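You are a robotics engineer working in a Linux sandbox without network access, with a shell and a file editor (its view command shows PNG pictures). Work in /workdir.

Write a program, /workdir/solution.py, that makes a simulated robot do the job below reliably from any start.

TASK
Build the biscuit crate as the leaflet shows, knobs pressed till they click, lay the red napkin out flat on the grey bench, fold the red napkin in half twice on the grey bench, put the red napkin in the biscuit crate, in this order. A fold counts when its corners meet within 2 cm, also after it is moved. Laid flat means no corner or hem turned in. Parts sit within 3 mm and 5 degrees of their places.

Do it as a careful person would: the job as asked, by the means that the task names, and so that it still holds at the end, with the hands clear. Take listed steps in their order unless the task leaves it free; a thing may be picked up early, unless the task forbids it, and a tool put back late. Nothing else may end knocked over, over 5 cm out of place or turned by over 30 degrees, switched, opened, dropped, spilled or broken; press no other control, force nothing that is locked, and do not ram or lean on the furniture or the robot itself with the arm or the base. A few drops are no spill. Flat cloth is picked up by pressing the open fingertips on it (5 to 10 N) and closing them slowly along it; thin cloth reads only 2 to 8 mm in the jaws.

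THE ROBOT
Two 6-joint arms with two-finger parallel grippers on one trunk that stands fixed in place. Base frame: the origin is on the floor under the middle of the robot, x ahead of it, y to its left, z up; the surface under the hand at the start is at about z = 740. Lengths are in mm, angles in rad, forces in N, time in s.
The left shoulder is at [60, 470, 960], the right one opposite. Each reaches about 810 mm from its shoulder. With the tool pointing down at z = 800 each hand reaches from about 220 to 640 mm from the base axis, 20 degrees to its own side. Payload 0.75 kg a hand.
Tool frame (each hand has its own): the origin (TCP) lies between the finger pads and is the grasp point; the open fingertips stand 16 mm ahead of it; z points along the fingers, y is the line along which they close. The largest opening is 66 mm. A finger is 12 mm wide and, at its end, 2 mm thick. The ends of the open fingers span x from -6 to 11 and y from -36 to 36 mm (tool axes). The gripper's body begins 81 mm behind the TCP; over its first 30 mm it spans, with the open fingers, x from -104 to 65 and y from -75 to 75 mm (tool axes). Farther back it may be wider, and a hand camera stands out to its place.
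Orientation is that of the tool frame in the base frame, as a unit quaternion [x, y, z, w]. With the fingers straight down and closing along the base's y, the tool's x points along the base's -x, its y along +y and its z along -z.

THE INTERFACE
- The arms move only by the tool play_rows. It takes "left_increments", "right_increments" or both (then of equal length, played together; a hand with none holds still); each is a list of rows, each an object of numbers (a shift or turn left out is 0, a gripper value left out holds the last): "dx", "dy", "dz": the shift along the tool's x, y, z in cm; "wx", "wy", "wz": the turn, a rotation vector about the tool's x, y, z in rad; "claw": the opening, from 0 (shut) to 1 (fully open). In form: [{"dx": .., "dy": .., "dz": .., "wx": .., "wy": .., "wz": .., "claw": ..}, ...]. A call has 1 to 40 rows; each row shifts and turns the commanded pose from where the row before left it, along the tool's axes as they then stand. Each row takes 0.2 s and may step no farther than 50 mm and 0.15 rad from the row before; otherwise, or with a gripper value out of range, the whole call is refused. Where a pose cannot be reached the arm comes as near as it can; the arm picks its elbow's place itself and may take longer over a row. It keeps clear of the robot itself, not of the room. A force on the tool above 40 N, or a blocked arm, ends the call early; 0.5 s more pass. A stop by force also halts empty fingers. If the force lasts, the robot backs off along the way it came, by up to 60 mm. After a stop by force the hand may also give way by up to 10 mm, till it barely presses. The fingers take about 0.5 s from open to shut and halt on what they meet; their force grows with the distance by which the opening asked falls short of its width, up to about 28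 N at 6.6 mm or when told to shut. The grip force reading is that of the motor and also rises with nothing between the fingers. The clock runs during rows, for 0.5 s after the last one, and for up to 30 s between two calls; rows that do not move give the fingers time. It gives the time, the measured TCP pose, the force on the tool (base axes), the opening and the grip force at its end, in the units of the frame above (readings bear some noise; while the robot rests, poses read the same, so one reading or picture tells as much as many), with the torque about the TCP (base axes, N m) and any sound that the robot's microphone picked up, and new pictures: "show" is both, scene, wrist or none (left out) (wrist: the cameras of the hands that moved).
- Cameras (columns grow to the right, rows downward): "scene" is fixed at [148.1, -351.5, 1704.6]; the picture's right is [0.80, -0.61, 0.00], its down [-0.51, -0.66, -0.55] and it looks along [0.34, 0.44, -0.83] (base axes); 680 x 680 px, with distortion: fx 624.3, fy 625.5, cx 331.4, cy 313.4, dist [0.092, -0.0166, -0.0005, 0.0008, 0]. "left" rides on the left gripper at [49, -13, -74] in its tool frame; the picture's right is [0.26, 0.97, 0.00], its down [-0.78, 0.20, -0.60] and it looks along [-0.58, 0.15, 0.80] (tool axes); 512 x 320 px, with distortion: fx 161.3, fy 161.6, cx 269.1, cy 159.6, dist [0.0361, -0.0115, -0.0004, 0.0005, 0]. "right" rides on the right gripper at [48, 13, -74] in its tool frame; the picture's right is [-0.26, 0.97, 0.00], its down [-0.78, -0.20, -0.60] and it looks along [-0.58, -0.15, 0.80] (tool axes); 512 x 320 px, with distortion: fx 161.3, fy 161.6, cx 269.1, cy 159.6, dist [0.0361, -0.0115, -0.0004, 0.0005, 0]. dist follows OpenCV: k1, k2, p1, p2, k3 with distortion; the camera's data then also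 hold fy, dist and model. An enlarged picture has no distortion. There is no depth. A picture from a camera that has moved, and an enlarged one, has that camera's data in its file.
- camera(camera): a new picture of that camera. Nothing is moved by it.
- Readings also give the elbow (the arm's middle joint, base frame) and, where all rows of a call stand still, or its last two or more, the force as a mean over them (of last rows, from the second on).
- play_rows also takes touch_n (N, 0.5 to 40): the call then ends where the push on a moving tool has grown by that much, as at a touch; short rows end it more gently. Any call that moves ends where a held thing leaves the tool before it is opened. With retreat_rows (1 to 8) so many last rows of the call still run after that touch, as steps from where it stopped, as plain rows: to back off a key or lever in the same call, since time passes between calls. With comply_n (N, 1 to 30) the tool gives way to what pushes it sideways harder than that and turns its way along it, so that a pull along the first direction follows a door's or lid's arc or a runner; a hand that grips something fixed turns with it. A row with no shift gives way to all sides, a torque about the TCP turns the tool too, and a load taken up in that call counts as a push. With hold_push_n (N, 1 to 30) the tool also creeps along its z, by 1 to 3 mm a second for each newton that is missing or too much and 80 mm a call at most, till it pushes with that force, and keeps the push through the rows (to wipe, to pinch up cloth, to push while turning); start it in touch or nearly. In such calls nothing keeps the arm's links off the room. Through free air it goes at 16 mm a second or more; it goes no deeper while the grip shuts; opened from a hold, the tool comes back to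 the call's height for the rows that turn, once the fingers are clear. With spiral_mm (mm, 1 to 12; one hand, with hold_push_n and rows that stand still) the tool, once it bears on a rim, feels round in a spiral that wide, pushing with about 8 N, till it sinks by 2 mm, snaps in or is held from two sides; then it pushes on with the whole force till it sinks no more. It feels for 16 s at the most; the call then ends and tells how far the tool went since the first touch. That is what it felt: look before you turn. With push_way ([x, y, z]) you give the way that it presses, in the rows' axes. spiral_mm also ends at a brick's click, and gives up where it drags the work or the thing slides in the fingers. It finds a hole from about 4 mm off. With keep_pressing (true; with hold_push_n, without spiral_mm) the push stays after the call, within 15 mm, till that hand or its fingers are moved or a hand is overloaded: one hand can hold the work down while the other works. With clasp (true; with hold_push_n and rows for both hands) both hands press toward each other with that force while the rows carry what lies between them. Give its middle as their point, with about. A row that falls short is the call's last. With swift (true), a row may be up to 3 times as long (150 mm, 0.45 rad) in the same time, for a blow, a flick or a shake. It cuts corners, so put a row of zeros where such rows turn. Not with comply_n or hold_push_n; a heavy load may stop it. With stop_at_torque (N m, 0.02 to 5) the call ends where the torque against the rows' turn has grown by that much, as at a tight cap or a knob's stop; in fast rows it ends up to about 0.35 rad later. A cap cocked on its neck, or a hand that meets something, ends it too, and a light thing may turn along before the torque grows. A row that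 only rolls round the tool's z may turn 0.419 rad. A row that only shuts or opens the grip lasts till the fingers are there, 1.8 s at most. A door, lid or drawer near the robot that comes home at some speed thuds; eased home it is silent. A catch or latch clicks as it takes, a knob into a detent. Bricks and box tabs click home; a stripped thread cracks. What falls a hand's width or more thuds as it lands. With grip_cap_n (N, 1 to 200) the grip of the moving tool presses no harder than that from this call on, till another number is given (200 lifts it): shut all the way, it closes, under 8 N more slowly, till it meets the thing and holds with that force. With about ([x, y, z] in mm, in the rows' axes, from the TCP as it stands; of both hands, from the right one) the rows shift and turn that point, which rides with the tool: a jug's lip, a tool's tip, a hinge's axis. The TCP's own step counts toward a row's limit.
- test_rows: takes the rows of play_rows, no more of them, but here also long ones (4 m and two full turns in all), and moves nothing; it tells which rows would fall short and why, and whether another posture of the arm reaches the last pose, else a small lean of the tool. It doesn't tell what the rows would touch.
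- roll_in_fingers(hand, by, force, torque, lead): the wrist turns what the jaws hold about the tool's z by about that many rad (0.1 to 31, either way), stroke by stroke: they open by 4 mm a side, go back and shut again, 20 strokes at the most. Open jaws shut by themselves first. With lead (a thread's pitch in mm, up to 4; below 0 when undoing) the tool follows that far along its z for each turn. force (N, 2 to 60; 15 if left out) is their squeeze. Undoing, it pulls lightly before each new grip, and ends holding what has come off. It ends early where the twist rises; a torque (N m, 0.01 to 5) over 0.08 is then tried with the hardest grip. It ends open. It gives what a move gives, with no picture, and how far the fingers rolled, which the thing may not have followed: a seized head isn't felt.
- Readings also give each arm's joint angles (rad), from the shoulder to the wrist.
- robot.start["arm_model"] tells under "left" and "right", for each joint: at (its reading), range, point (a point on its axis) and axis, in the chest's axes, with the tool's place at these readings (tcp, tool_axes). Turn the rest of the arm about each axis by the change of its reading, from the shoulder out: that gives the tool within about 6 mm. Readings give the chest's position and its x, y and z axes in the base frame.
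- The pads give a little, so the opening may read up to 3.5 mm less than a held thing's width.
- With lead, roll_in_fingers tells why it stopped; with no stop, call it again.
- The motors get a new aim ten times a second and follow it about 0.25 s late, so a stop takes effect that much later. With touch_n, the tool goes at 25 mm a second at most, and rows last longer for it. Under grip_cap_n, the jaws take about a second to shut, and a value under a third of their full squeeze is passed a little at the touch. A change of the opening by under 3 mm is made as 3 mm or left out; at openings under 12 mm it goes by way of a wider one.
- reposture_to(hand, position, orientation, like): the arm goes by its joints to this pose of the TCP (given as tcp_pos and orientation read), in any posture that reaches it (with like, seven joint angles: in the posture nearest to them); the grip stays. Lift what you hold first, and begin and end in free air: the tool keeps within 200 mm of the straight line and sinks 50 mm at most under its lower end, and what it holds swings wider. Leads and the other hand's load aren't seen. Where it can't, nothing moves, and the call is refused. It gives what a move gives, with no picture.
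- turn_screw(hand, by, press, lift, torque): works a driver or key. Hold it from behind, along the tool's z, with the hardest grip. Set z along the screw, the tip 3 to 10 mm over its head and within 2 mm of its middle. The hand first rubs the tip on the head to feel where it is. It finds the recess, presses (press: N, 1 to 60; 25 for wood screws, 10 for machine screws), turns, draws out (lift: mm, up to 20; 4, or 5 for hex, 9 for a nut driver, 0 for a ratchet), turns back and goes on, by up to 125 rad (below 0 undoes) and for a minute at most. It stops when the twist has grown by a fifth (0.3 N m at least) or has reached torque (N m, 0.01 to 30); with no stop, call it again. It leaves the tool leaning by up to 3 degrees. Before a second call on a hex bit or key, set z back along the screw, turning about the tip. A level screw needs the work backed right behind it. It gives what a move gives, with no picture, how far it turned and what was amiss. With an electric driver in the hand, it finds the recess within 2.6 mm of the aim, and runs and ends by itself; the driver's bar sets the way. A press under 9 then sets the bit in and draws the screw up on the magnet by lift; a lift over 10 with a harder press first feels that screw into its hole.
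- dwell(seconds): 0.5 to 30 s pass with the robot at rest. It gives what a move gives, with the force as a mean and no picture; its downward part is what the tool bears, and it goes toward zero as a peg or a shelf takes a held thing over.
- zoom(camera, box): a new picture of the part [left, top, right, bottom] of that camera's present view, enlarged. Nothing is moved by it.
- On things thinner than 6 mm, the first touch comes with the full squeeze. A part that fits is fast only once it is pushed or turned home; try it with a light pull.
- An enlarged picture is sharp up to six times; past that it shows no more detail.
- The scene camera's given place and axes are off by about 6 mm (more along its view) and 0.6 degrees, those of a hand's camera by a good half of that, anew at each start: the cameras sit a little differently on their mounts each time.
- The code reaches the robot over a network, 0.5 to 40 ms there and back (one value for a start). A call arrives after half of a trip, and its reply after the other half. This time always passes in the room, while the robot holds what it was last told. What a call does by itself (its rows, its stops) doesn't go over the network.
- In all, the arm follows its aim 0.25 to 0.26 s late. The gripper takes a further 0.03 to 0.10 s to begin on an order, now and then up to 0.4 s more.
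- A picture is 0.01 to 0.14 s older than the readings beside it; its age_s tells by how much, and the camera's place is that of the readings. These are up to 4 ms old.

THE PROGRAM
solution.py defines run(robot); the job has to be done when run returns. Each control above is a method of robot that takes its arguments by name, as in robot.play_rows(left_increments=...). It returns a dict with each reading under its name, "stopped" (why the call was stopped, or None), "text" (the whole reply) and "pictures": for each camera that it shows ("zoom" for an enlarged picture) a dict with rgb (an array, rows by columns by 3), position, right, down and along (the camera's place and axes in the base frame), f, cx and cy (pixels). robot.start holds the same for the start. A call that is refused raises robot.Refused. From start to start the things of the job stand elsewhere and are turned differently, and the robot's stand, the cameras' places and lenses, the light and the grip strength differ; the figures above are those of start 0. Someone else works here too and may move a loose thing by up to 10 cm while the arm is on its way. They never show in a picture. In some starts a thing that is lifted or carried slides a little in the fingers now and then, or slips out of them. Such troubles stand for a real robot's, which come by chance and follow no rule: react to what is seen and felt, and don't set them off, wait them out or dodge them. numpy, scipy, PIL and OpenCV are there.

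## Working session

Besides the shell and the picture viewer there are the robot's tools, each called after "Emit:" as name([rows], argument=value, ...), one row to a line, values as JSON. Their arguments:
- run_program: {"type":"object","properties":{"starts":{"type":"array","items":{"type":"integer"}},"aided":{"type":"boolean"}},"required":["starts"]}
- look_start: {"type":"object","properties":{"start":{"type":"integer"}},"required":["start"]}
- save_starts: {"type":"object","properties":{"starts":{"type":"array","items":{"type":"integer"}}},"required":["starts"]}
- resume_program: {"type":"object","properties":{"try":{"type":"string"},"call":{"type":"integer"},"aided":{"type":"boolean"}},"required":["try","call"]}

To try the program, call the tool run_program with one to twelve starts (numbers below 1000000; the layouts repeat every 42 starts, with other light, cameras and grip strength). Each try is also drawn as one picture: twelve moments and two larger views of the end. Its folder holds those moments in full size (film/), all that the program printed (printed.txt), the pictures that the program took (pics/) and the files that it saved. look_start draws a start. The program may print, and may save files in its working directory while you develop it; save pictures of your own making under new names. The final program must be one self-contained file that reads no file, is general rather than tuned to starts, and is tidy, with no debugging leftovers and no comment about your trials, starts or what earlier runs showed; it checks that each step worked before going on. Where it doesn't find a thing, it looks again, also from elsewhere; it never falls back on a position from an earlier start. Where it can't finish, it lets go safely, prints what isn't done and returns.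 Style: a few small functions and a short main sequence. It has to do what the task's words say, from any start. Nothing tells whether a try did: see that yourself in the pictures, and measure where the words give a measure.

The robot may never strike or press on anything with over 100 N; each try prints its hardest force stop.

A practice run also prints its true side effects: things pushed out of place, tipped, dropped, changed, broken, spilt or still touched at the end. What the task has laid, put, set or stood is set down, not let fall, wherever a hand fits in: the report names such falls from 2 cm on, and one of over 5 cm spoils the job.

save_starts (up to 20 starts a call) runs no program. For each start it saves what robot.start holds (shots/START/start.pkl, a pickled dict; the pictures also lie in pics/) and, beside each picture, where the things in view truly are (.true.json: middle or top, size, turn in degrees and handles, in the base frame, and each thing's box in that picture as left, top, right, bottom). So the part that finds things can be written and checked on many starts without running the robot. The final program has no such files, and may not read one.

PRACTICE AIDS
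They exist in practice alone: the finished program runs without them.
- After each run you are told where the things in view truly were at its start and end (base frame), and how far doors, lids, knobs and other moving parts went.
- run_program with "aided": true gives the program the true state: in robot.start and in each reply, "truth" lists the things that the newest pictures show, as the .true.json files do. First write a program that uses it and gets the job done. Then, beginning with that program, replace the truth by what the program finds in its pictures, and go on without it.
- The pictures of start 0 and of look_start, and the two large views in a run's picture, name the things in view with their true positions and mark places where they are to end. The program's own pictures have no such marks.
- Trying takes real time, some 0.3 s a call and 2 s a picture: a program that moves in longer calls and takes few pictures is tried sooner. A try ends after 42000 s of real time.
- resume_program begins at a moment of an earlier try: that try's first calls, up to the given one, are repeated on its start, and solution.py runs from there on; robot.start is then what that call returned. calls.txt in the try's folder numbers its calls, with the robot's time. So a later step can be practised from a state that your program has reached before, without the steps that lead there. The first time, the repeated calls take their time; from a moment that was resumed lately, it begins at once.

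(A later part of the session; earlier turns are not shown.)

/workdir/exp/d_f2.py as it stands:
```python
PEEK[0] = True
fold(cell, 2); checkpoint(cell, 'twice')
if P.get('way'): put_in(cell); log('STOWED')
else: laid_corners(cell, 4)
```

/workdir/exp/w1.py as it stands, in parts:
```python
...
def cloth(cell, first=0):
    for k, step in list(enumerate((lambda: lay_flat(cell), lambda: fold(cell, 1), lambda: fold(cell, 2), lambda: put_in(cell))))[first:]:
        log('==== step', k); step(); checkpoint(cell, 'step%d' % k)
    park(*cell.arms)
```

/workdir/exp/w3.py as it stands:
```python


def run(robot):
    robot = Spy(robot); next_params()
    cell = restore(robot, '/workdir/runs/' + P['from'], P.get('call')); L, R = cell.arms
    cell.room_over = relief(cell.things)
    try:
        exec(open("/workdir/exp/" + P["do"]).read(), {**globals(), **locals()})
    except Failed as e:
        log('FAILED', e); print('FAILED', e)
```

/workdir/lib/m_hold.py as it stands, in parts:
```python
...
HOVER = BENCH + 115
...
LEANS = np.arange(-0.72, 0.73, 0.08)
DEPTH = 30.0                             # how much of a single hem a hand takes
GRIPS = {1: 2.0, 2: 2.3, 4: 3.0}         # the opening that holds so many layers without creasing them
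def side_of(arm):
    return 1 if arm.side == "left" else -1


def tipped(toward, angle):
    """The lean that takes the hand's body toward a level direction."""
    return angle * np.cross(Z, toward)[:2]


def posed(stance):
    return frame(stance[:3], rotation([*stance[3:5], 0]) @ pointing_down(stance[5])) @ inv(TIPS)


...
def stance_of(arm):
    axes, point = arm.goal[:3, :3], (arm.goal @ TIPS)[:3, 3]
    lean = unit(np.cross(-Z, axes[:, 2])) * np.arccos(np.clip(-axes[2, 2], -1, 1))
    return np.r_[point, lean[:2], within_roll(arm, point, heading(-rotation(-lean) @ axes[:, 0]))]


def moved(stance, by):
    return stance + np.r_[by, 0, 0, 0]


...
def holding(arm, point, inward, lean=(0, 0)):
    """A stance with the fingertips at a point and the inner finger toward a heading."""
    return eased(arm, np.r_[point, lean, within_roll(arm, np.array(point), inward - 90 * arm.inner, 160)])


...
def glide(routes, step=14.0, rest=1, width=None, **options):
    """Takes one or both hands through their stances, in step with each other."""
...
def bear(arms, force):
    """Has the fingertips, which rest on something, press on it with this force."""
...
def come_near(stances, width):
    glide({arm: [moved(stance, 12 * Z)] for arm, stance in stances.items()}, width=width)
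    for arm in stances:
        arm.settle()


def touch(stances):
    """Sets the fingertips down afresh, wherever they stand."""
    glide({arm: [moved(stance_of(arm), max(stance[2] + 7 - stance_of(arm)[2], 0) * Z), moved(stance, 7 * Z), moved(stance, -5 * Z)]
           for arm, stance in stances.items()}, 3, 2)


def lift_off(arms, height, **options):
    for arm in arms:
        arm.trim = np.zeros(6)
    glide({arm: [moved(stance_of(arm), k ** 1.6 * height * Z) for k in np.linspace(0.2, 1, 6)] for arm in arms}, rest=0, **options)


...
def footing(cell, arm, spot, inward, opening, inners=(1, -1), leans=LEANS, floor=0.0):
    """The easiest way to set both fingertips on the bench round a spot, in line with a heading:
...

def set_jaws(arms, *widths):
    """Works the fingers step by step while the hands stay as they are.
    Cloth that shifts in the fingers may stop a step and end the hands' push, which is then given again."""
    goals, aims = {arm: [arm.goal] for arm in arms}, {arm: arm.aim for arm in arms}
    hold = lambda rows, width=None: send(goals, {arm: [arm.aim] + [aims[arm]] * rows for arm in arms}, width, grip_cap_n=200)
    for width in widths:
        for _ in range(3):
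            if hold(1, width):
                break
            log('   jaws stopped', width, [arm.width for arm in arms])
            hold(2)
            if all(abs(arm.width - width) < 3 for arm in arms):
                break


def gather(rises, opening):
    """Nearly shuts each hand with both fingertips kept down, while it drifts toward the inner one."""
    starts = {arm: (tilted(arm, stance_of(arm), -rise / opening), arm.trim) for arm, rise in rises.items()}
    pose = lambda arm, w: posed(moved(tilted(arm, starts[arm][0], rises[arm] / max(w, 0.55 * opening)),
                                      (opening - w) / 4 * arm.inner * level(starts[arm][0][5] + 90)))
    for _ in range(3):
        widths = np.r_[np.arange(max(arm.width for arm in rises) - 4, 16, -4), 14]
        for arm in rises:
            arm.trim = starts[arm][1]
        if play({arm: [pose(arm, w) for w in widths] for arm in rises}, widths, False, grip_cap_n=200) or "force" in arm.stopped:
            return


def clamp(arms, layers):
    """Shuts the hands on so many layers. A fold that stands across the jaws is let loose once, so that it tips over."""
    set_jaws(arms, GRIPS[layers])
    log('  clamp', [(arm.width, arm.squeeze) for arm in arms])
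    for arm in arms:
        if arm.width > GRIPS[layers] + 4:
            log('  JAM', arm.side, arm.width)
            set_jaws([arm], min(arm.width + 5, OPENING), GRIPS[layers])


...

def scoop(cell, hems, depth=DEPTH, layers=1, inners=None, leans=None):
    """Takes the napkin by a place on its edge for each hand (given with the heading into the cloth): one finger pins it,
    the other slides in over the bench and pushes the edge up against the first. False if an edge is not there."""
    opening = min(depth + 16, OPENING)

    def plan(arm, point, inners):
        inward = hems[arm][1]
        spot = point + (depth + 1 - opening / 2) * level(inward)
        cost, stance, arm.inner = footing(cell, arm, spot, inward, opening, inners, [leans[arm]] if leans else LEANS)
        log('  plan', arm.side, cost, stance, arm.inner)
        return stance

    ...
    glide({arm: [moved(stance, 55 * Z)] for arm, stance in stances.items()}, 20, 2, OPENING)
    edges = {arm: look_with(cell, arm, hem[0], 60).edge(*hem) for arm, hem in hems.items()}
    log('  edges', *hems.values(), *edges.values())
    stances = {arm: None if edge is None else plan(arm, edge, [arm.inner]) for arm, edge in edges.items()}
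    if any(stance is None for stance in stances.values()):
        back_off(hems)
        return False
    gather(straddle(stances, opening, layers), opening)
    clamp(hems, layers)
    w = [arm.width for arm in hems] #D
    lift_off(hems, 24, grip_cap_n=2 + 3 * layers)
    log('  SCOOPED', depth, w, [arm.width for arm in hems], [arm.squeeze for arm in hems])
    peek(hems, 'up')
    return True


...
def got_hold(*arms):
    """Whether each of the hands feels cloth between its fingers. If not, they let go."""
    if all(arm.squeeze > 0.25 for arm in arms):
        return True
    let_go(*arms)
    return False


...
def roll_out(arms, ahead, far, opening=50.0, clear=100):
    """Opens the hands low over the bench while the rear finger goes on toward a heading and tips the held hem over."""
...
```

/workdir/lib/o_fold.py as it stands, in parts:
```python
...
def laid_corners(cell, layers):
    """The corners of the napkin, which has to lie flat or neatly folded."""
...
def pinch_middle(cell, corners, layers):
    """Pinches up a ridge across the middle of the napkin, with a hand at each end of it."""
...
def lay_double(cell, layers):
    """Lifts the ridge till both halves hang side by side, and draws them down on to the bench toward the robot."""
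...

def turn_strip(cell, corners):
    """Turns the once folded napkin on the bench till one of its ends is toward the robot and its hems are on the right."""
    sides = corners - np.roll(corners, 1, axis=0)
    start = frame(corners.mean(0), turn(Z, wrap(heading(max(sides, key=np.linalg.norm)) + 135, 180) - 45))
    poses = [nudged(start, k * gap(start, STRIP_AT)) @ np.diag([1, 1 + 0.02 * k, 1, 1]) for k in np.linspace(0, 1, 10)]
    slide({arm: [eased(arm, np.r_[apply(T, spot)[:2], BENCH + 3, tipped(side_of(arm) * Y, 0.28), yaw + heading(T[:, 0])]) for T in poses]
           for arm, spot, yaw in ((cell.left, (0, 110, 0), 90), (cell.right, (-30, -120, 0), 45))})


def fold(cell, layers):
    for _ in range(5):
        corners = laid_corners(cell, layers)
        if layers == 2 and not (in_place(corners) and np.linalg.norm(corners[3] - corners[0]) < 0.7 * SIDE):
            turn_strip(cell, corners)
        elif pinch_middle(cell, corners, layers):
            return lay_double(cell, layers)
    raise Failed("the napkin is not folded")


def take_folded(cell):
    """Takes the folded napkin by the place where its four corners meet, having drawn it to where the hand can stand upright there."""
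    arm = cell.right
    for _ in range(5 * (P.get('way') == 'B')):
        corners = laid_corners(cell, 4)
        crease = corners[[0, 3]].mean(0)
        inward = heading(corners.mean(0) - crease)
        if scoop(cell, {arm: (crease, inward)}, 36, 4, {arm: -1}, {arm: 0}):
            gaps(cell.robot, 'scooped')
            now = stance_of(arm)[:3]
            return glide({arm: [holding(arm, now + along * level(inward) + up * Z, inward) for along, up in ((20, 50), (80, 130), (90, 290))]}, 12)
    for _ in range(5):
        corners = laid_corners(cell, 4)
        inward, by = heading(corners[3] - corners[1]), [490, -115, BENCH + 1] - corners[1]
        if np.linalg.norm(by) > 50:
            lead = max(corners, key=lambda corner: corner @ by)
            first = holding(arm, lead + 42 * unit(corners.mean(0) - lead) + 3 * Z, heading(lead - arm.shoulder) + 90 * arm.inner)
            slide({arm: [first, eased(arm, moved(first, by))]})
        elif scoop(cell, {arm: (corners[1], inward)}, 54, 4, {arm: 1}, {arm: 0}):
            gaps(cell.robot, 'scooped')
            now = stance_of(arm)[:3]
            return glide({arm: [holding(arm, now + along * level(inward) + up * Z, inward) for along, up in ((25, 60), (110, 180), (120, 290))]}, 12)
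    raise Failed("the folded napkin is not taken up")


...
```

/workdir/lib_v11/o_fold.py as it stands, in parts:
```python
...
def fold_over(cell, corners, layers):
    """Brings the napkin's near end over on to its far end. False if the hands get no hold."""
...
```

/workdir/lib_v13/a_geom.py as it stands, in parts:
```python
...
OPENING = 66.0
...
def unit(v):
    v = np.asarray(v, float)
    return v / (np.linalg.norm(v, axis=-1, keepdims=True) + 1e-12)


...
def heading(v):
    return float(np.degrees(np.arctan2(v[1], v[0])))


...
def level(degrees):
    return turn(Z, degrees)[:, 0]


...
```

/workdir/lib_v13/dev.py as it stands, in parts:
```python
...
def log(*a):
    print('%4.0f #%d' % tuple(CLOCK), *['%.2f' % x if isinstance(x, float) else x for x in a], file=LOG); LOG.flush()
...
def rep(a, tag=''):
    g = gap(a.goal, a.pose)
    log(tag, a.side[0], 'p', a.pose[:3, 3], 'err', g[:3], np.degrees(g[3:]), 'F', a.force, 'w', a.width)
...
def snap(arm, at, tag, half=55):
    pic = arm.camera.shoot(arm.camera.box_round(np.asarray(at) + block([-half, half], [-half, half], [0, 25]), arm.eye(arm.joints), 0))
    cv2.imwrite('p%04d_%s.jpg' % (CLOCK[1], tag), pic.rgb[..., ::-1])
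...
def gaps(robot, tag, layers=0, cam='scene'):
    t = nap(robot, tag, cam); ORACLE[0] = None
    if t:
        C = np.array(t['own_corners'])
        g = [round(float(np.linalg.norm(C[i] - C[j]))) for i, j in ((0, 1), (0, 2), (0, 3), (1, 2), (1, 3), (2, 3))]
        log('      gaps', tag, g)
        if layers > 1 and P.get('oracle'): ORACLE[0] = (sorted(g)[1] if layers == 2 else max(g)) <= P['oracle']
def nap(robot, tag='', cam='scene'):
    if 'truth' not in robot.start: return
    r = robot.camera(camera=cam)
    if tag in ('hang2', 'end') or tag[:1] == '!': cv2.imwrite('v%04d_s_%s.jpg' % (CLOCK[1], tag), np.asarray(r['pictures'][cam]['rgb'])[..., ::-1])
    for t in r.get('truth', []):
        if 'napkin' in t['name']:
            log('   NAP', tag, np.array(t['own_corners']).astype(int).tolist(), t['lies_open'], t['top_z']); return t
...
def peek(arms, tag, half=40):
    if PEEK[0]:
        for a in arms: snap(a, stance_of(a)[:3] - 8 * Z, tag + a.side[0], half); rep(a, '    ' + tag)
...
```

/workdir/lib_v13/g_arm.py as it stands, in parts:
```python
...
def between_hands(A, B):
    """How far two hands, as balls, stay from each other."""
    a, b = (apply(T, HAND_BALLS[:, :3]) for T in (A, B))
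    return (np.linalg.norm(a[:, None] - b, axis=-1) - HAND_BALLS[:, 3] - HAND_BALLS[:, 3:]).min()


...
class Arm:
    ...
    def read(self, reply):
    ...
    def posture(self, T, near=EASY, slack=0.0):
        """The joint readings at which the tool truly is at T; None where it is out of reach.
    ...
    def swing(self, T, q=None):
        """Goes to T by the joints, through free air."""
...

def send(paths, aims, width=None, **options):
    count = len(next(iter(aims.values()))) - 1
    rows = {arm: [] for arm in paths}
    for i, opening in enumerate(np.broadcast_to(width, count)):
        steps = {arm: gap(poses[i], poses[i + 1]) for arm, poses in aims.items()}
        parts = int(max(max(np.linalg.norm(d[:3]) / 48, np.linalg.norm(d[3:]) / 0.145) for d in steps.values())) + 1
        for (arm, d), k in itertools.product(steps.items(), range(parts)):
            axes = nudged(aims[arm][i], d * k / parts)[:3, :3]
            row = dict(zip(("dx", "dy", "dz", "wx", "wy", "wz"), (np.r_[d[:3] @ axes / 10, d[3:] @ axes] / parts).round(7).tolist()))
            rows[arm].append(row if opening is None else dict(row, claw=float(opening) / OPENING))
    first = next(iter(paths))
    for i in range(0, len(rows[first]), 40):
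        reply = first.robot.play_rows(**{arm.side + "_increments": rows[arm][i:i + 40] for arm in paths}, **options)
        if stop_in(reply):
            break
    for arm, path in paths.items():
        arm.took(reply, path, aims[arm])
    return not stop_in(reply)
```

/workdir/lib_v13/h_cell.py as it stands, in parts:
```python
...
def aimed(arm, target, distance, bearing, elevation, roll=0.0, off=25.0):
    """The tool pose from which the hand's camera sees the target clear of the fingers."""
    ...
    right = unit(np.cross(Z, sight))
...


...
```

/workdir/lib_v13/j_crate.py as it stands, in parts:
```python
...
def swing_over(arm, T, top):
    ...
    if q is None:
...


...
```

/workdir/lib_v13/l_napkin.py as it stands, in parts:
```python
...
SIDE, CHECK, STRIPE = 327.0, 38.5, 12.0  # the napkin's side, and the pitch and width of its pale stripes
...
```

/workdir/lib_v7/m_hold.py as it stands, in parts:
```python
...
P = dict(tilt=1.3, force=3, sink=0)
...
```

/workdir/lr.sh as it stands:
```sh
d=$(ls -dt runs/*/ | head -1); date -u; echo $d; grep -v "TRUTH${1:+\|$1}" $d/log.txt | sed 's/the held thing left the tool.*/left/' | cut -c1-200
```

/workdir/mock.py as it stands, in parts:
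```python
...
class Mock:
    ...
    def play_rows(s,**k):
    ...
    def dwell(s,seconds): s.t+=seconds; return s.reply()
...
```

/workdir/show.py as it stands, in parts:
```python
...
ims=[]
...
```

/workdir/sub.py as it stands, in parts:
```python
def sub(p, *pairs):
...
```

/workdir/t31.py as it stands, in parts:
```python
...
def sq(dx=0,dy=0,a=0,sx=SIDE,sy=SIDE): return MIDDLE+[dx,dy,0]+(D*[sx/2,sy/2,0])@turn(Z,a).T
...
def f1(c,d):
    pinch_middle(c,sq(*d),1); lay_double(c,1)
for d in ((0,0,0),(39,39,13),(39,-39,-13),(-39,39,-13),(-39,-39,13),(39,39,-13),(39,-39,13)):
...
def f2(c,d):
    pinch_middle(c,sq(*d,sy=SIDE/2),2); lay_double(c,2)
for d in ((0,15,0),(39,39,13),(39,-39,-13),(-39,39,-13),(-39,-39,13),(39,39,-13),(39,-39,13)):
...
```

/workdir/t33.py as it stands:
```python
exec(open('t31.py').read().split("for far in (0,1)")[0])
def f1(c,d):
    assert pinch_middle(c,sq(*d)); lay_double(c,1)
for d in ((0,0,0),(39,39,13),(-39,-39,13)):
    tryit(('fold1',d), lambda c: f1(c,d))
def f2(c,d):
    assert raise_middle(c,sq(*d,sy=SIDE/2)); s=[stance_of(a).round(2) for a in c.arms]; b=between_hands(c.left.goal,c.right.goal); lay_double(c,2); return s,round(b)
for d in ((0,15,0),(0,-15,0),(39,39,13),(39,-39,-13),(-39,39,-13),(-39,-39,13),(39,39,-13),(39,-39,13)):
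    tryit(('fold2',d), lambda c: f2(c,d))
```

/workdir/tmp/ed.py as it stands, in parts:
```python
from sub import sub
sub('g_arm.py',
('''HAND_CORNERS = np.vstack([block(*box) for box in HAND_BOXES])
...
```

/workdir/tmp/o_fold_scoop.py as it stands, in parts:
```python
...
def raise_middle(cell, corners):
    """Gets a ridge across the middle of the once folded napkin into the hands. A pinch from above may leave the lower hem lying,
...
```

```bash
cd /workdir; ./lr.sh
```

```text
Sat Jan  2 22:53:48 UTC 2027
runs/107_start13/
   0 #0 PARAMS {'from': '101_start13/once725.pkl', 'call': 743, 'do': 'd_f2.py', 'oracle': 24, 'way': 'B', 'press': 15}
 980 #748    NAP laid2 [[619, -71, 742], [290, -78, 754], [283, -84, 741], [617, -69, 741]] 0.50 757.00
 980 #748       gaps laid2 [329, 336, 3, 16, 327, 334]
 980 #748 NEAT 2 [ 5.5  7.4 11.2 15.2] squares 33 regular 32 [ 4.6  4.8  5.1  5.1  5.9 11.9]
 993 #755   pressed l p [448.9  86.4 756.4] err [ 2.3 -2.2 -0.3] [-0.7 -0.3  0.4] F [ 12.9 -10.4  19.8] w 43.60
 993 #755   pressed r p [454.3 -56.4 757.8] err [-0.7  1.2 -0.3] [ 0.5 -0.1  0.1] F [-1.3  0.1 21.6] w 43.60
1003 #762   gathered l p [445.5  87.2 756.2] err [-1.  -1.4 -0.6] [-0.3  0.2 -0.3] F [ 0.2 -1.2 20.4] w 15.50
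1003 #762   gathered r p [453.  -57.5 757.7] err [-2.   0.2 -0.4] [0.1 0.2 0. ] F [ 0.5 -0.7 24.5] w 15.80
1003 #763    NAP gathered [[602, -68, 742], [304, -80, 754], [295, -86, 741], [601, -67, 741]] 0.46 761.00
1003 #763       gaps gathered [298, 308, 2, 17, 298, 307]
1009 #764   clamp [(4.0, 7.8), (7.6, 5.6)]
1009 #764   JAM right 7.60
1011 #766    STOP play_rows stopped in row 1 (right hand): left
1011 #766    jaws stopped 3.00 [2.6]
1014 #768   PINCHED [4.0, 2.6] [4.0, 2.6] [6.6, 0.9]
1014 #769    NAP pinched [[595, -66, 742], [310, -48, 754], [299, -53, 741], [596, -64, 741]] 0.40 828.00
1014 #769       gaps pinched [286, 296, 2, 18, 287, 297]
1014 #770     up l p [455.5  77.5 824.5] err [  9.  -11.1  37.8] [-3.3 -3.1  0. ] F [ 7.2 -7.5 -4.6] w 4.00
1014 #771     up r p [452.6 -58.  783.4] err [-2.5 -0.4 -4.7] [-0.4  0.6  0.5] F [ 0.3  0.5 -6.1] w 2.60
1020 #774    NAP hung [[570, -33, 782], [523, -18, 790], [534, 13, 769], [552, -1, 771]] 0.10 985.00
1020 #774       gaps hung [50, 60, 38, 39, 39, 23]
1028 #776    NAP down [[491, -105, 741], [456, -42, 741], [506, 0, 741], [497, -28, 741]] 0.25 802.00
1028 #776       gaps down [72, 106, 77, 65, 43, 29]
1028 #777     down l p [359.   62.8 802.8] err [ 10.8 -10.5  31.8] [-3.4 -3.3  0.3] F [ 6.4 -9.4 -4.9] w 4.00
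1028 #778     down r p [348.7 -73.8 770. ] err [ 0.5 -0.5 -1.1] [-0.4  0.1 -0.1] F [ 6.7  8.3 -6.3] w 2.60
1032 #781    NAP out [[492, -104, 741], [456, -42, 741], [506, 0, 740], [497, -28, 741]] 0.28 780.00
1032 #781       gaps out [72, 105, 76, 65, 43, 29]
1032 #781 CHECKPOINT twice
1037 #785    NAP laid4 [[492, -104, 741], [456, -42, 741], [506, 0, 740], [497, -28, 741]] 0.28 780.00
1037 #785       gaps laid4 [72, 105, 76, 65, 43, 29]
1037 #785 NEAT 4 [ 0.9  3.7 18.3 25.4] squares 18 regular 18 [3.2 4.3 4.5 4.7 5.4 5.6]
1037 #785 FAILED the napkin is not neatly folded
```

```bash
cd /workdir; sed -n 755,775p runs/107_start13/calls.txt | cut -c1-300; cat runs/107_start13/printed.txt; grep -l "backs\|backed" -r runs/*/log.txt | head
```

```text
755 992.9 s play_rows
756 994.3 s play_rows
757 995.8 s play_rows
758 997.3 s play_rows
759 998.7 s play_rows
760 1000.5 s play_rows
761 1001.9 s play_rows
762 1003.4 s play_rows
763 1003.4 s camera
764 1009.0 s play_rows
765 1009.7 s play_rows
766 1011.0 s play_rows
767 1012.2 s play_rows
768 1014.1 s play_rows
769 1014.1 s camera
770 1014.2 s zoom
771 1014.2 s zoom
772 1017.1 s play_rows
773 1020.3 s play_rows
774 1020.3 s camera
775 1027.5 s play_rows
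FAILED the napkin is not neatly folded
```

```bash
cd /workdir; python3 - <<'E'
from sub import sub
s=open('lib/m_hold.py').read()
a=s.index('def set_jaws'); b=s.index('def gather')
s=s[:a]+'''def set_jaws(arms, width, only=None):
    """Works the fingers, or only those of some hands, while the hands stay as they are.
    Cloth that shifts in the fingers may stop this and end the hands' push, which is then given again."""
    goals, aims = {arm: [arm.goal] for arm in arms}, {arm: arm.aim for arm in arms}
    hold = lambda rows, jaws: send(goals, {arm: [arm.aim] + [aims[arm]] * rows for arm in arms}, width, jaws, grip_cap_n=200)
    jaws = list(only or arms)
    for _ in range(3):
        if not jaws or hold(1, jaws):
            return
        log('   jaws stopped', width, [arm.width for arm in arms])
        hold(2, [])
        jaws = [arm for arm in jaws if abs(arm.width - max(width, 2)) > 3]


'''+s[b:]
a=s.index('def clamp'); b=s.index('def scoop')
s=s[:a]+'''def clamp(arms, width):
    """Shuts the hands on the cloth. A fold that stands across the jaws is let loose once, so that it tips over."""
    set_jaws(arms, width)
    log('  clamp', [(arm.width, arm.squeeze) for arm in arms])
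    for arm in arms:
        if arm.width > max(width, 2) + 4:
            log('  JAM', arm.side, arm.width)
            set_jaws(arms, min(arm.width + 5, OPENING), [arm])
            set_jaws(arms, width, [arm])


def nip(stances, opening, layers):
    """Presses the open fingertips on the cloth and shuts them slowly, so that a ridge rises between them."""
    come_near(stances, opening)
    touch(stances)
    bear(stances, 6 if layers < 4 else P.get('press', 15))
    [rep(arm, '  pressed') for arm in stances] #D
    for width in np.arange(opening - 4, 12, -4):
        set_jaws(stances, width)
    gaps(next(iter(stances)).robot, 'gathered')
    clamp(stances, GRIPS[layers] if layers < 4 else P.get('shut', 0))
    w = [arm.width for arm in stances] #D
    lift_off(stances, 30, grip_cap_n=2 + 3 * layers)
    log('  PINCHED', w, [arm.width for arm in stances], [arm.squeeze for arm in stances])


'''+s[b:]
s=s.replace('clamp(hems, layers)','clamp(hems, GRIPS[layers])')
open('lib/m_hold.py','w').write(s)
sub('g_arm.py',('def send(paths, aims, width=None, **options):','def send(paths, aims, width=None, jaws=None, **options):'),
 ('rows[arm].append(row if opening is None else dict(row, claw=float(opening) / OPENING))','rows[arm].append(row if opening is None or jaws is not None and arm not in jaws else dict(row, claw=float(opening) / OPENING))'))
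E
grep -n "set_jaws\|clamp(" lib/*.py | grep -v "^lib/m_hold"; echo '[{"from":"101_start13/once725.pkl","call":743,"do":"d_f2.py","oracle":24,"way":"B","press":15}]' > tmp/params.json; ./mk.sh exp/w3.py; python3 - <<'E'
import re
s=open('/workdir/t33.py').read()
s=s.replace('raise_middle(c,sq(*d,sy=SIDE/2))','pinch_middle(c,sq(*d,sy=SIDE/2),2)').replace('pinch_middle(c,sq(*d));','pinch_middle(c,sq(*d),1);')
open('/workdir/t33.py','w').write(s)
E
python3 t33.py | cut -c1-60
```

```text
OK ('fold1', (0, 0, 0)) 36 None
OK ('fold1', (39, 39, 13)) 36 None
OK ('fold1', (-39, -39, 13)) 37 None
OK ('fold2', (0, 15, 0)) 36 ([array([450.  ,  76.75, 758.38,
OK ('fold2', (0, -15, 0)) 36 ([array([450.  ,  46.75, 757.59
OK ('fold2', (39, 39, 13)) 36 ([array([475.11,  99.17, 758.4
OK ('fold2', (39, -39, -13)) 36 ([array([502.89,  21.17, 758
OK ('fold2', (-39, 39, -13)) 37 ([array([424.89,  99.17, 759
OK ('fold2', (-39, -39, 13)) 37 ([array([397.11,  21.17, 758
OK ('fold2', (39, 39, -13)) 36 ([array([502.89,  99.17, 757.
OK ('fold2', (39, -39, 13)) 36 ([array([475.11,  21.17, 761.
```

Emit:
resume_program(try="101_start13", call=743, aided=true)

```text
start 13: the program ran to its end; ended at 1039 s after 41 calls; force stops 0; side effects: none; picture: runs/108_start13/film.png
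truly, at the start (base frame, mm): crate base middle [464.0, 87.0, 779.0], turned -101.0 degrees; green fir side middle [499.0, 437.0, 773.0], turned 0.0 degrees; red star side middle [499.0, 402.0, 773.0], turned 0.0 degrees; cream arched side middle [499.0, 367.0, 784.0], turned 0.0 degrees; green fir side middle [500.0, 332.0, 773.0], turned 0.0 degrees; handle rail middle [499.0, 518.0, 781.0], turned 0.0 degrees; handle rail middle [499.0, 475.0, 781.0], turned 0.0 degrees; red corner knob middle [296.0, 506.0, 751.0], turned -63.0 degrees; red corner knob middle [282.0, 429.0, 751.0], turned -5.0 degrees; red corner knob middle [377.0, 285.0, 751.0], turned -68.0 degrees; red corner knob middle [286.0, 331.0, 751.0], turned 159.0 degrees; red napkin middle [483.0, -229.0, 757.0], its own corners [[441.0, -255.0, 740.0], [388.0, -229.0, 757.0], [434.0, -199.0, 771.0], [572.0, -304.0, 741.0]], 25% lying open; grey bench top [645.0, 30.0, 740.0], turned 90.0 degrees; biscuit crate top [464.0, 87.0, 749.0], turned -101.0 degrees; crate parts board middle [474.0, 422.0, 750.0], turned -90.0 degrees
truly, at the end (base frame, mm): crate base middle [370.0, -406.0, 779.0], turned -93.0 degrees; green fir side middle [364.0, -521.0, 775.0], turned 177.0 degrees; red star side middle [255.0, -401.0, 775.0], turned -93.0 degrees; cream arched side middle [485.0, -410.0, 786.0], turned 87.0 degrees; green fir side middle [375.0, -291.0, 775.0], turned -3.0 degrees; handle rail middle [364.0, -521.0, 821.0], turned 177.0 degrees; handle rail middle [375.0, -291.0, 822.0], turned -3.0 degrees; red corner knob middle [249.0, -515.0, 823.0], turned 47.0 degrees; red corner knob middle [490.0, -296.0, 823.0], turned 63.0 degrees; red corner knob middle [479.0, -526.0, 823.0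], turned -50.0 degrees; red corner knob middle [260.0, -286.0, 823.0], turned 121.0 degrees; red napkin middle [422.0, 8.0, 748.0], its own corners [[498.0, -92.0, 741.0], [463.0, -70.0, 741.0], [522.0, -12.0, 741.0], [533.0, 13.0, 745.0]], 29% lying open; grey bench top [645.0, 30.0, 740.0], turned 90.0 degrees; crate parts board middle [474.0, 422.0, 750.0], turned -90.0 degrees
FAILED the napkin is not neatly folded
```

```bash
cd /workdir; ./lr.sh
```

```text
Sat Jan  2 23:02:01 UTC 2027
runs/108_start13/
   0 #0 PARAMS {'from': '101_start13/once725.pkl', 'call': 743, 'do': 'd_f2.py', 'oracle': 24, 'way': 'B', 'press': 15}
 980 #748    NAP laid2 [[619, -71, 742], [290, -78, 754], [283, -84, 741], [617, -69, 741]] 0.50 757.00
 980 #748       gaps laid2 [329, 336, 3, 16, 327, 334]
 980 #748 NEAT 2 [ 5.5  7.4 11.2 15.2] squares 33 regular 32 [ 4.6  4.8  5.1  5.1  5.9 11.9]
 993 #755   pressed l p [446.1  88.  756.2] err [-0.4 -0.7 -0.4] [-0.4 -0.   0.3] F [10.9 -9.6 21.9] w 43.90
 993 #755   pressed r p [455.4 -56.1 757.8] err [ 0.4  1.5 -0.3] [ 0.6 -0.3 -0.1] F [11.3  8.9 21.5] w 43.60
1002 #763    NAP gathered [[601, -70, 742], [305, -80, 754], [295, -86, 741], [600, -68, 741]] 0.46 762.00
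1002 #763       gaps gathered [296, 306, 2, 17, 296, 306]
1008 #764   clamp [(4.0, 9.4), (7.3, 4.0)]
1008 #764   JAM right 7.30
1016 #767   PINCHED [4.0, 4.6] [2.6, 2.0] [16.3, 15.7]
1016 #768    NAP pinched [[592, -75, 742], [311, -78, 754], [299, -83, 741], [595, -71, 741]] 0.45 790.00
1016 #768       gaps pinched [281, 293, 5, 18, 284, 296]
1016 #769     up l p [444.9  87.8 786.2] err [-1.6 -0.8 -0.3] [ 0.1  0.2 -0.4] F [-2.1  1.6 -5.7] w 2.60
1016 #770     up r p [453.6 -57.2 786.1] err [-1.5  0.5 -2. ] [-0.1  0.3  0.3] F [-0.6 -0.3 -5.6] w 2.00
1022 #773    NAP hung [[570, -89, 777], [513, -75, 790], [535, -27, 741], [546, -12, 741]] 0.08 946.00
1022 #773       gaps hung [60, 80, 88, 72, 86, 19]
1030 #775    NAP down [[497, -92, 741], [463, -70, 741], [523, -12, 741], [532, 13, 745]] 0.28 776.00
1030 #775       gaps down [40, 84, 111, 83, 108, 27]
1030 #776     down l p [349.5  73.9 773.3] err [1.3 0.7 2.3] [0.1 0.  0.2] F [ 6.7 -9.2 -5.5] w 2.60
1030 #777     down r p [350.1 -72.  769.6] err [ 1.9  1.3 -1.5] [-0.3 -0.2  0.1] F [ 7.8  8.1 -5.4] w 2.00
1034 #780    NAP out [[498, -92, 741], [463, -70, 741], [522, -12, 741], [533, 13, 745]] 0.29 771.00
1034 #780       gaps out [41, 84, 111, 83, 109, 28]
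1034 #780 CHECKPOINT twice
1039 #784    NAP laid4 [[498, -92, 741], [463, -70, 741], [522, -12, 741], [533, 13, 745]] 0.29 771.00
1039 #784       gaps laid4 [41, 84, 111, 83, 109, 28]
1039 #784 NEAT 4 [ 1.   9.  15.  17.3] squares 16 regular 15 [4.9 5.3 5.6 5.9 6.3 9.6]
1039 #784 FAILED the napkin is not neatly folded
```

```bash
cd /workdir; echo '[{"from":"101_start13/once725.pkl","call":743,"do":"d_f2.py","oracle":24,"way":"B","press":15,"shut":3.0,"opening":62}]' > tmp/params.json
```

```text
(no output)
```

Emit:
resume_program(try="101_start13", call=743, aided=true)

```text
start 13: the program ran to its end; ended at 1045 s after 48 calls; force stops 0; side effects: none; picture: runs/109_start13/film.png
truly, at the start (base frame, mm): crate base middle [464.0, 87.0, 779.0], turned -101.0 degrees; green fir side middle [499.0, 437.0, 773.0], turned 0.0 degrees; red star side middle [499.0, 402.0, 773.0], turned 0.0 degrees; cream arched side middle [499.0, 367.0, 784.0], turned 0.0 degrees; green fir side middle [500.0, 332.0, 773.0], turned 0.0 degrees; handle rail middle [499.0, 518.0, 781.0], turned 0.0 degrees; handle rail middle [499.0, 475.0, 781.0], turned 0.0 degrees; red corner knob middle [296.0, 506.0, 751.0], turned -63.0 degrees; red corner knob middle [282.0, 429.0, 751.0], turned -5.0 degrees; red corner knob middle [377.0, 285.0, 751.0], turned -68.0 degrees; red corner knob middle [286.0, 331.0, 751.0], turned 159.0 degrees; red napkin middle [483.0, -229.0, 757.0], its own corners [[441.0, -255.0, 740.0], [388.0, -229.0, 757.0], [434.0, -199.0, 771.0], [572.0, -304.0, 741.0]], 25% lying open; grey bench top [645.0, 30.0, 740.0], turned 90.0 degrees; biscuit crate top [464.0, 87.0, 749.0], turned -101.0 degrees; crate parts board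 middle [474.0, 422.0, 750.0], turned -90.0 degrees
truly, at the end (base frame, mm): crate base middle [370.0, -406.0, 779.0], turned -93.0 degrees; green fir side middle [364.0, -521.0, 775.0], turned 177.0 degrees; red star side middle [255.0, -401.0, 775.0], turned -93.0 degrees; cream arched side middle [485.0, -410.0, 786.0], turned 87.0 degrees; green fir side middle [375.0, -291.0, 775.0], turned -3.0 degrees; handle rail middle [364.0, -521.0, 821.0], turned 177.0 degrees; handle rail middle [375.0, -291.0, 822.0], turned -3.0 degrees; red corner knob middle [249.0, -515.0, 823.0], turned 47.0 degrees; red corner knob middle [490.0, -296.0, 823.0], turned 63.0 degrees; red corner knob middle [479.0, -526.0, 823.0], turned -50.0 degrees; red corner knob middle [260.0, -286.0, 823.0], turned 121.0 degrees; red napkin middle [426.0, 9.0, 749.0], its own corners [[501.0, -93.0, 741.0], [456.0, -80.0, 741.0], [484.0, -3.0, 741.0], [546.0, 37.0, 742.0]], 30% lying open; grey bench top [645.0, 30.0, 740.0], turned 90.0 degrees; crate parts board middle [474.0, 422.0, 750.0], turned -90.0 degrees
FAILED the napkin is not neatly folded
```

```bash
cd /workdir; ./lr.sh
```

```text
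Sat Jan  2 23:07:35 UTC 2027
runs/109_start13/
   0 #0 PARAMS {'from': '101_start13/once725.pkl', 'call': 743, 'do': 'd_f2.py', 'oracle': 24, 'way': 'B', 'press': 15, 'shut': 3.0, 'opening': 62}
 980 #748    NAP laid2 [[619, -71, 742], [290, -78, 754], [283, -84, 741], [617, -69, 741]] 0.50 757.00
 980 #748       gaps laid2 [329, 336, 3, 16, 327, 334]
 980 #748 NEAT 2 [ 5.5  7.4 11.2 15.2] squares 33 regular 32 [ 4.6  4.8  5.1  5.1  5.9 11.9]
 993 #755   pressed l p [446.1  88.2 756.2] err [-0.4 -0.4 -0.3] [-0.3  0.1  0.1] F [ 8.4 -7.5 22.4] w 62.00
 993 #755   pressed r p [455.1 -56.6 757.9] err [ 0.1  1.  -0.2] [ 0.5 -0.  -0.3] F [-0.4  0.2 22.1] w 62.00
1002 #762    STOP play_rows stopped in row 1 (right hand): left
1002 #762    jaws stopped 34 [33.7, 34.6]
1010 #769    NAP gathered [[594, -75, 742], [316, -80, 754], [300, -82, 741], [593, -72, 741]] 0.44 765.00
1010 #769       gaps gathered [278, 294, 3, 21, 277, 293]
1016 #770   clamp [(6.9, 7.1), (11.6, 25.5)]
1016 #770   JAM right 11.60
1020 #773    STOP play_rows stopped in row 4 (left hand): left
1022 #774   PINCHED [6.9, 11.9] [3.3, 11.9] [2.1, 14.5]
1022 #775    NAP pinched [[597, -73, 742], [321, -82, 754], [300, -81, 741], [597, -71, 741]] 0.44 791.00
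1022 #775       gaps pinched [276, 297, 2, 25, 277, 297]
1022 #776     up l p [446.2  86.9 786. ] err [-0.3 -1.7 -0.5] [-0.1 -0.3 -0. ] F [ 6.2 -5.1 -6. ] w 3.30
1022 #777     up r p [454.1 -57.2 783.3] err [-1.   0.5 -4.8] [-0.3  0.4  0.4] F [-0.8 -1.  -6.4] w 11.90
1028 #780    NAP hung [[568, -87, 770], [532, -81, 788], [497, -1, 741], [541, -3, 741]] 0.10 942.00
1028 #780       gaps hung [41, 115, 93, 99, 92, 44]
1035 #782    NAP down [[498, -93, 741], [456, -80, 741], [484, -3, 741], [545, 37, 743]] 0.29 774.00
1035 #782       gaps down [44, 91, 138, 82, 147, 73]
1035 #783     down l p [348.7  73.1 769.7] err [ 0.5 -0.2 -1.4] [ 0.1 -0.1  0. ] F [ 7.4 -9.3 -4. ] w 3.30
1035 #784     down r p [346.6 -73.2 767.3] err [-1.6  0.1 -3.8] [-0.4  0.2 -0.1] F [ 8.3  8.2 -5.9] w 11.90
1040 #787    NAP out [[501, -93, 741], [456, -80, 741], [484, -3, 741], [546, 37, 742]] 0.30 772.00
1040 #787       gaps out [47, 92, 138, 82, 148, 74]
1040 #787 CHECKPOINT twice
1045 #791    NAP laid4 [[501, -93, 741], [456, -80, 741], [484, -3, 741], [546, 37, 742]] 0.30 772.00
1045 #791       gaps laid4 [47, 92, 138, 82, 148, 74]
1045 #791 NEAT 4 [49.5 51.  61.  61.5] squares 20 regular 20 [4.7 5.4 7.  7.1 7.5 7.6]
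1045 #791 FAILED the napkin is not neatly folded
```

```bash
cd /workdir; cat > exp/d_p2.py <<'E'
corners = laid_corners(cell, 2)
across = unit(corners[2:].mean(0) - corners[:2].mean(0))
def both():
    C = np.array(nap(robot, '')['own_corners']); return np.linalg.norm(C[0] - C[1]), np.linalg.norm(C[2] - C[3])
spot = corners[:2].mean(0) + 21 * across
_, stance, R.inner = footing(cell, R, spot, heading(across) - 90, 44, [1], [0.3])
swing_over(R, posed(stance), HOVER)
before = both()
come_near({R: stance}, 44); touch({R: stance}); bear([R], 15); rep(R, 'pressed')
eye = lambda tag: (snap(R, stance_of(R)[:3] + 5 * Z, tag, 25), snap(L, stance_of(R)[:3] + 5 * Z, tag + 'L', 25))
target = stance[:3] + 8 * Z
for d, el in ((200, 25), (200, 35), (220, 45)):
    T = aimed(L, target, d, 80, el)
    if L.posture(T) is not None and between_hands(T, R.goal) > 10: L.swing(T); log('eye', d, el); break
for w in np.arange(40, 12, -4): set_jaws([R], w)
log('gathered', np.subtract(before, both())); eye('16')
for w in (12.5,): set_jaws([R], w); log('w', w, R.width, R.squeeze); eye('12')
r = robot.play_rows(right_increments=[{'claw': 3 / 66}]); R.read(r); log('w 3', R.width, R.squeeze); log(r['text'][:600].replace('\n', ' | ')); eye('3')
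for k in range(3):
    R.read(robot.dwell(seconds=1)); log('dwell', R.width, R.squeeze)
log('gathered', np.subtract(before, both()))
r = robot.play_rows(right_increments=[{'claw': 0}]); R.read(r); log('w 0', R.width, R.squeeze, r['stopped']); eye('0')
for k in range(2):
    R.read(robot.dwell(seconds=1)); log('dwell', R.width, R.squeeze)
log('gathered', np.subtract(before, both()))
lift_off([R], 15); log('lifted', np.subtract(before, both()), R.width, R.squeeze); eye('up')
glide({R: [moved(stance_of(R), 40 * Z)]}); log('lifted', np.subtract(before, both()), R.width, R.squeeze)
E
echo '[{"from":"101_start13/once725.pkl","call":743,"do":"d_p2.py","oracle":24}]' > tmp/params.json
```

```text
(no output)
```

Emit:
resume_program(try="101_start13", call=743, aided=true)

```text
start 13: the program ran to its end; ended at 1020 s after 44 calls; force stops 0; side effects: napkin is still touched; picture: runs/110_start13/film.png
truly, at the start (base frame, mm): crate base middle [464.0, 87.0, 779.0], turned -101.0 degrees; green fir side middle [499.0, 437.0, 773.0], turned 0.0 degrees; red star side middle [499.0, 402.0, 773.0], turned 0.0 degrees; cream arched side middle [499.0, 367.0, 784.0], turned 0.0 degrees; green fir side middle [500.0, 332.0, 773.0], turned 0.0 degrees; handle rail middle [499.0, 518.0, 781.0], turned 0.0 degrees; handle rail middle [499.0, 475.0, 781.0], turned 0.0 degrees; red corner knob middle [296.0, 506.0, 751.0], turned -63.0 degrees; red corner knob middle [282.0, 429.0, 751.0], turned -5.0 degrees; red corner knob middle [377.0, 285.0, 751.0], turned -68.0 degrees; red corner knob middle [286.0, 331.0, 751.0], turned 159.0 degrees; red napkin middle [483.0, -229.0, 757.0], its own corners [[441.0, -255.0, 740.0], [388.0, -229.0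, 757.0], [434.0, -199.0, 771.0], [572.0, -304.0, 741.0]], 25% lying open; grey bench top [645.0, 30.0, 740.0], turned 90.0 degrees; biscuit crate top [464.0, 87.0, 749.0], turned -101.0 degrees; crate parts board middle [474.0, 422.0, 750.0], turned -90.0 degrees
truly, at the end (base frame, mm): crate base middle [370.0, -406.0, 779.0], turned -93.0 degrees; red star side middle [255.0, -401.0, 775.0], turned -93.0 degrees; cream arched side middle [485.0, -410.0, 786.0], turned 87.0 degrees; green fir side middle [375.0, -291.0, 775.0], turned -3.0 degrees; handle rail middle [375.0, -291.0, 822.0], turned -3.0 degrees; red corner knob middle [490.0, -296.0, 823.0], turned 63.0 degrees; red corner knob middle [260.0, -286.0, 823.0], turned 121.0 degrees; red napkin middle [443.0, -13.0, 749.0], its own corners [[574.0, -107.0, 741.0], [332.0, -105.0, 754.0], [298.0, -106.0, 741.0], [599.0, -84.0, 741.0]], 47% lying open; grey bench top [645.0, 30.0, 740.0], turned 90.0 degrees; biscuit crate leaflet middle [795.0, 30.0, 873.0], turned -90.0 degrees; crate parts board middle [474.0, 422.0, 750.0], turned -90.0 degrees
```

```bash
cd /workdir; ./lr.sh NAP; d=$(ls -dt runs/*/ | head -1); python3 show.py 300 $d/p*.jpg
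```

```text
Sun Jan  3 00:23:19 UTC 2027
runs/110_start13/
   0 #0 PARAMS {'from': '101_start13/once725.pkl', 'call': 743, 'do': 'd_p2.py', 'oracle': 24}
 980 #748       gaps laid2 [329, 336, 3, 16, 327, 334]
 980 #748 NEAT 2 [ 5.5  7.4 11.2 15.2] squares 33 regular 32 [ 4.6  4.8  5.1  5.1  5.9 11.9]
 990 #754 pressed r p [455.5 -55.3 757.9] err [ 0.5  1.3 -0.2] [ 0.5 -0.1  0.1] F [ 9.3  7.2 23.3] w 44.20
 992 #755 eye 200 25
1001 #763 gathered [51.9 30. ]
1002 #766 w 12.50 10.90 4.20
1003 #769 w 3 3.60 3.90
1003 #769 clock: 1003.2 | left_tcp_pos: [451.6, 26.0, 817.8] | left_orientation: [0.784, 0.463, -0.276, 0.307] | left_wrist_force: [-5.2, 4.0, 2.6] | left_mean force: [-5.11, 3.95, 3.06] | left_torque
1005 #772 dwell 3.60 3.70
1006 #773 dwell 3.60 4.10
1008 #774 dwell 3.60 4.00
1008 #775 gathered [63.  39.4]
1014 #776 w 0 3.60 3.70 None
1015 #779 dwell 3.60 3.80
1017 #780 dwell 3.60 3.90
1017 #781 gathered [63.  39.4]
1018 #783 lifted [54.  32.5] 2.00 29.80
1020 #787 lifted [86.9 32.5] 2.00 29.60
(960, 1500)
```

View /workdir/tmp/m.jpg

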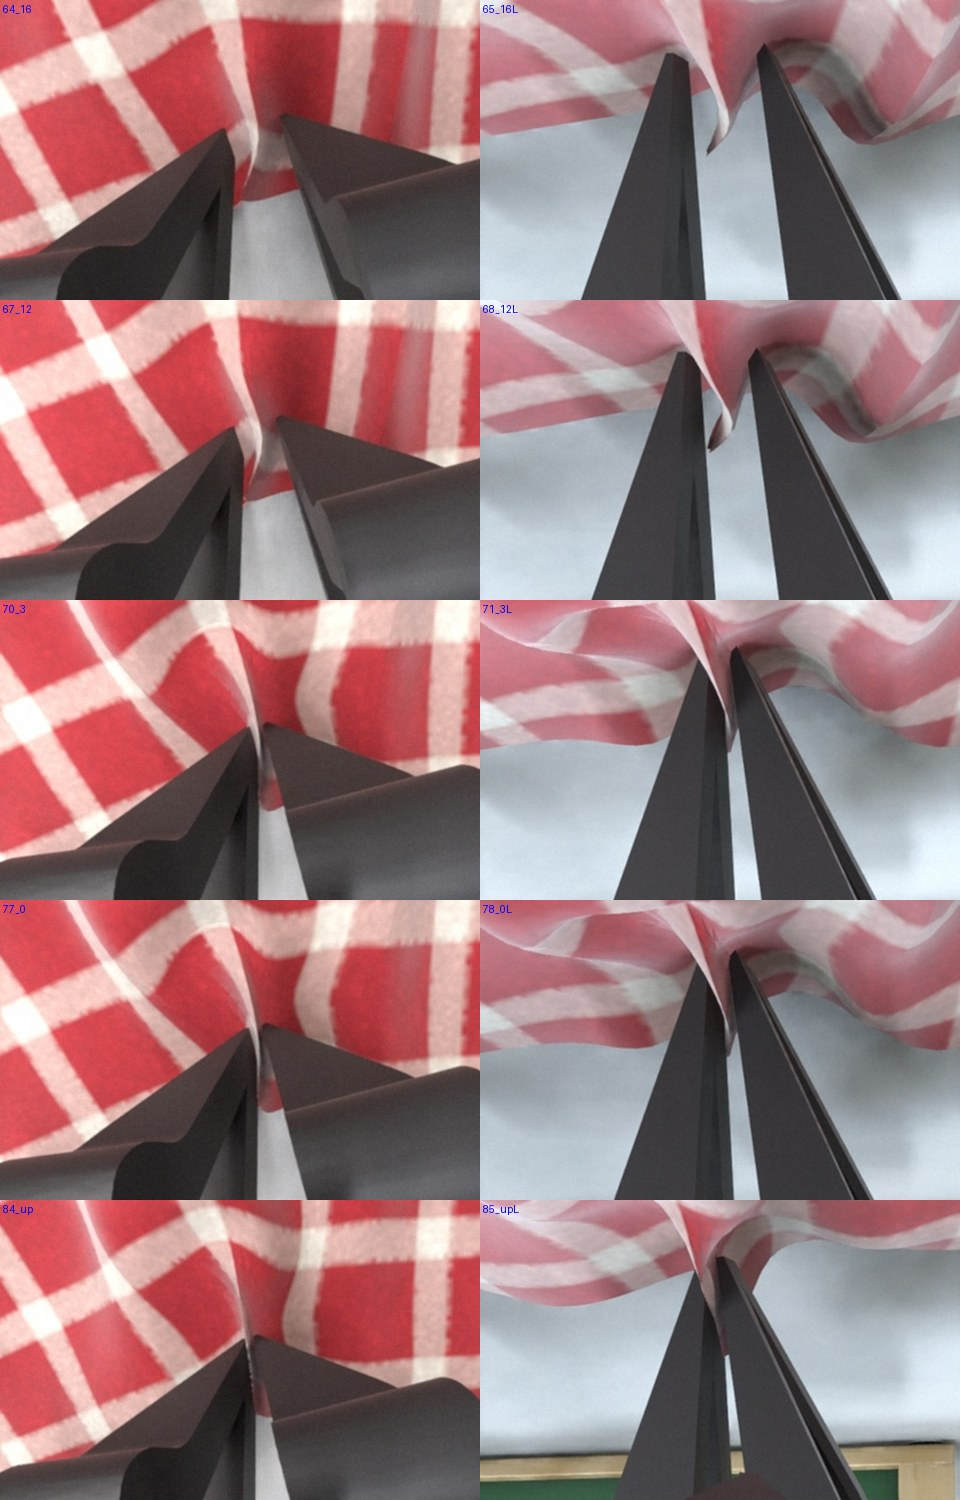

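```bash
cd /workdir; cat tmp/lays.py; python3 tmp/lays.py 101 | cut -c1-230
```

```text
import sys,re,glob,cv2,numpy as np
run=sys.argv[1]; ims=[]
for d in sorted(glob.glob(f'runs/{run}_start*'), key=lambda s:int(s.split('start')[1])):
    L=open(d+'/log.txt').read().split('\n'); fs=sorted(glob.glob(d+'/v*_look.jpg')); kind=''
    for i,l in enumerate(L):
        if ' take hem ' in l and ' inf ' not in l: kind='hem'
        if ' KITE ' in l: kind='kite'
        if ' lay out' in l:
            nx=[m for m in L[i:] if 'NAP round' in m]
            if not nx: continue
            c=int(re.search(r'#(\d+)',nx[0]).group(1))
            f=[f for f in fs if int(f.split('/v')[1][:4])<c][-1]
            im=cv2.imread(f); im=cv2.resize(im[40:290,40:290],(250,250))
            cv2.putText(im,d.split('start')[1]+' #%d '%c+kind+' '+nx[0].split()[-2],(2,12),0,0.42,(255,0,0),1); ims.append(im)
while len(ims)%7: ims.append(np.zeros_like(ims[0]))
cv2.imwrite('tmp/m.jpg',np.vstack([np.hstack(ims[i:i+7]) for i in range(0,len(ims),7)]))
```

View /workdir/tmp/m.jpg

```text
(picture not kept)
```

```bash
cd /workdir; python3 - <<'E'
from sub import sub
sub('m_hold.py',('[leans[arm]] if leans else LEANS','leans[arm] if leans else LEANS'))
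s=open('lib/o_fold.py').read()
s=s.replace('{arm: 0}):','{arm: [0]}):')
s=s.replace('''def turn_strip(''','''def fold_over(cell, corners):
    """Takes the near end of the once folded napkin with both hands, and lays it on the far end. False if the hands get no hold."""
    inward, inset = heading(corners[1:3].mean(0) - corners.mean(0)), P.get('side', 26) * unit(corners[3] - corners[0])
    ends = {cell.left: corners[[3, 2]] - inset, cell.right: corners[:2] + inset}
    if not scoop(cell, {arm: (end[0], inward) for arm, end in ends.items()}, P.get('depth', DEPTH), 2, {arm: -side_of(arm) for arm in ends},
                 {arm: -side_of(arm) * np.arange(0.3, 0.65, 0.1) for arm in ends}) or not got_hold(*ends):
        return False
    gaps(cell.robot, 'scooped')
    route = lambda *stops: {arm: [holding(arm, far + along * level(inward) + up * Z, inward, tipped(side_of(arm) * Y, 0.3)) for along, up in stops]
                            for arm, (_, far) in ends.items()}
    glide(route((-290, 50), (-235, 95), (-165, 115)), 10)
    gaps(cell.robot, 'apex')
    peek(ends, 'apex', 90)
    glide(route((-100, 80), (-50, 35), (-P.get('short', 30), 20)), 10, 2)
    gaps(cell.robot, 'down')
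    peek(ends, 'down')
    roll_out(cell.arms, inward, 24, 32)
    gaps(cell.robot, 'out')
    return True


def turn_strip(''')
s=s.replace('''        elif pinch_middle(cell, corners, layers):''','''        elif layers == 2 and not P.get('ridge'):
            if fold_over(cell, corners):
                return
        elif pinch_middle(cell, corners, layers):''')
open('lib/o_fold.py','w').write(s)
s=open('t33.py').read()
s=s.replace("assert pinch_middle(c,sq(*d,sy=SIDE/2),2); s=[stance_of(a).round(2) for a in c.arms]; b=between_hands(c.left.goal,c.right.goal); lay_double(c,2); return s,round(b)","return fold_over(c,sq(*d,sy=SIDE/2))").replace("(0,15,0),(0,-15,0),(39,39,13),(39,-39,-13),(-39,39,-13),(-39,-39,13),(39,39,-13),(39,-39,13)","(0,15,0),(0,-15,0),(-10,0,0),(20,30,10),(20,-30,-10),(-5,30,-10),(-5,-30,10),(20,30,-10),(20,-30,10)")
open('t33.py','w').write(s)
E
python3 t33.py | cut -c1-160;  echo '[{"from":"101_start13/once725.pkl","call":743,"do":"d_f2.py","oracle":24,"way":"B"}]' > tmp/params.json; ./mk.sh exp/w3.py
```

```text
OK ('fold1', (0, 0, 0)) 36 None
OK ('fold1', (39, 39, 13)) 36 None
OK ('fold1', (-39, -39, 13)) 37 None
OK ('fold2', (0, 15, 0)) 35 True
OK ('fold2', (0, -15, 0)) 35 True
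OK ('fold2', (-10, 0, 0)) 35 True
FAIL ('fold2', (20, 30, 10)) Failed('the right arm cannot reach [641. -10. 776.]')
FAIL ('fold2', (20, -30, -10)) Failed('the left arm cannot reach [641.  10. 776.]')
OK ('fold2', (-5, 30, -10)) 35 True
OK ('fold2', (-5, -30, 10)) 35 True
OK ('fold2', (20, 30, -10)) 35 True
OK ('fold2', (20, -30, 10)) 35 True
```

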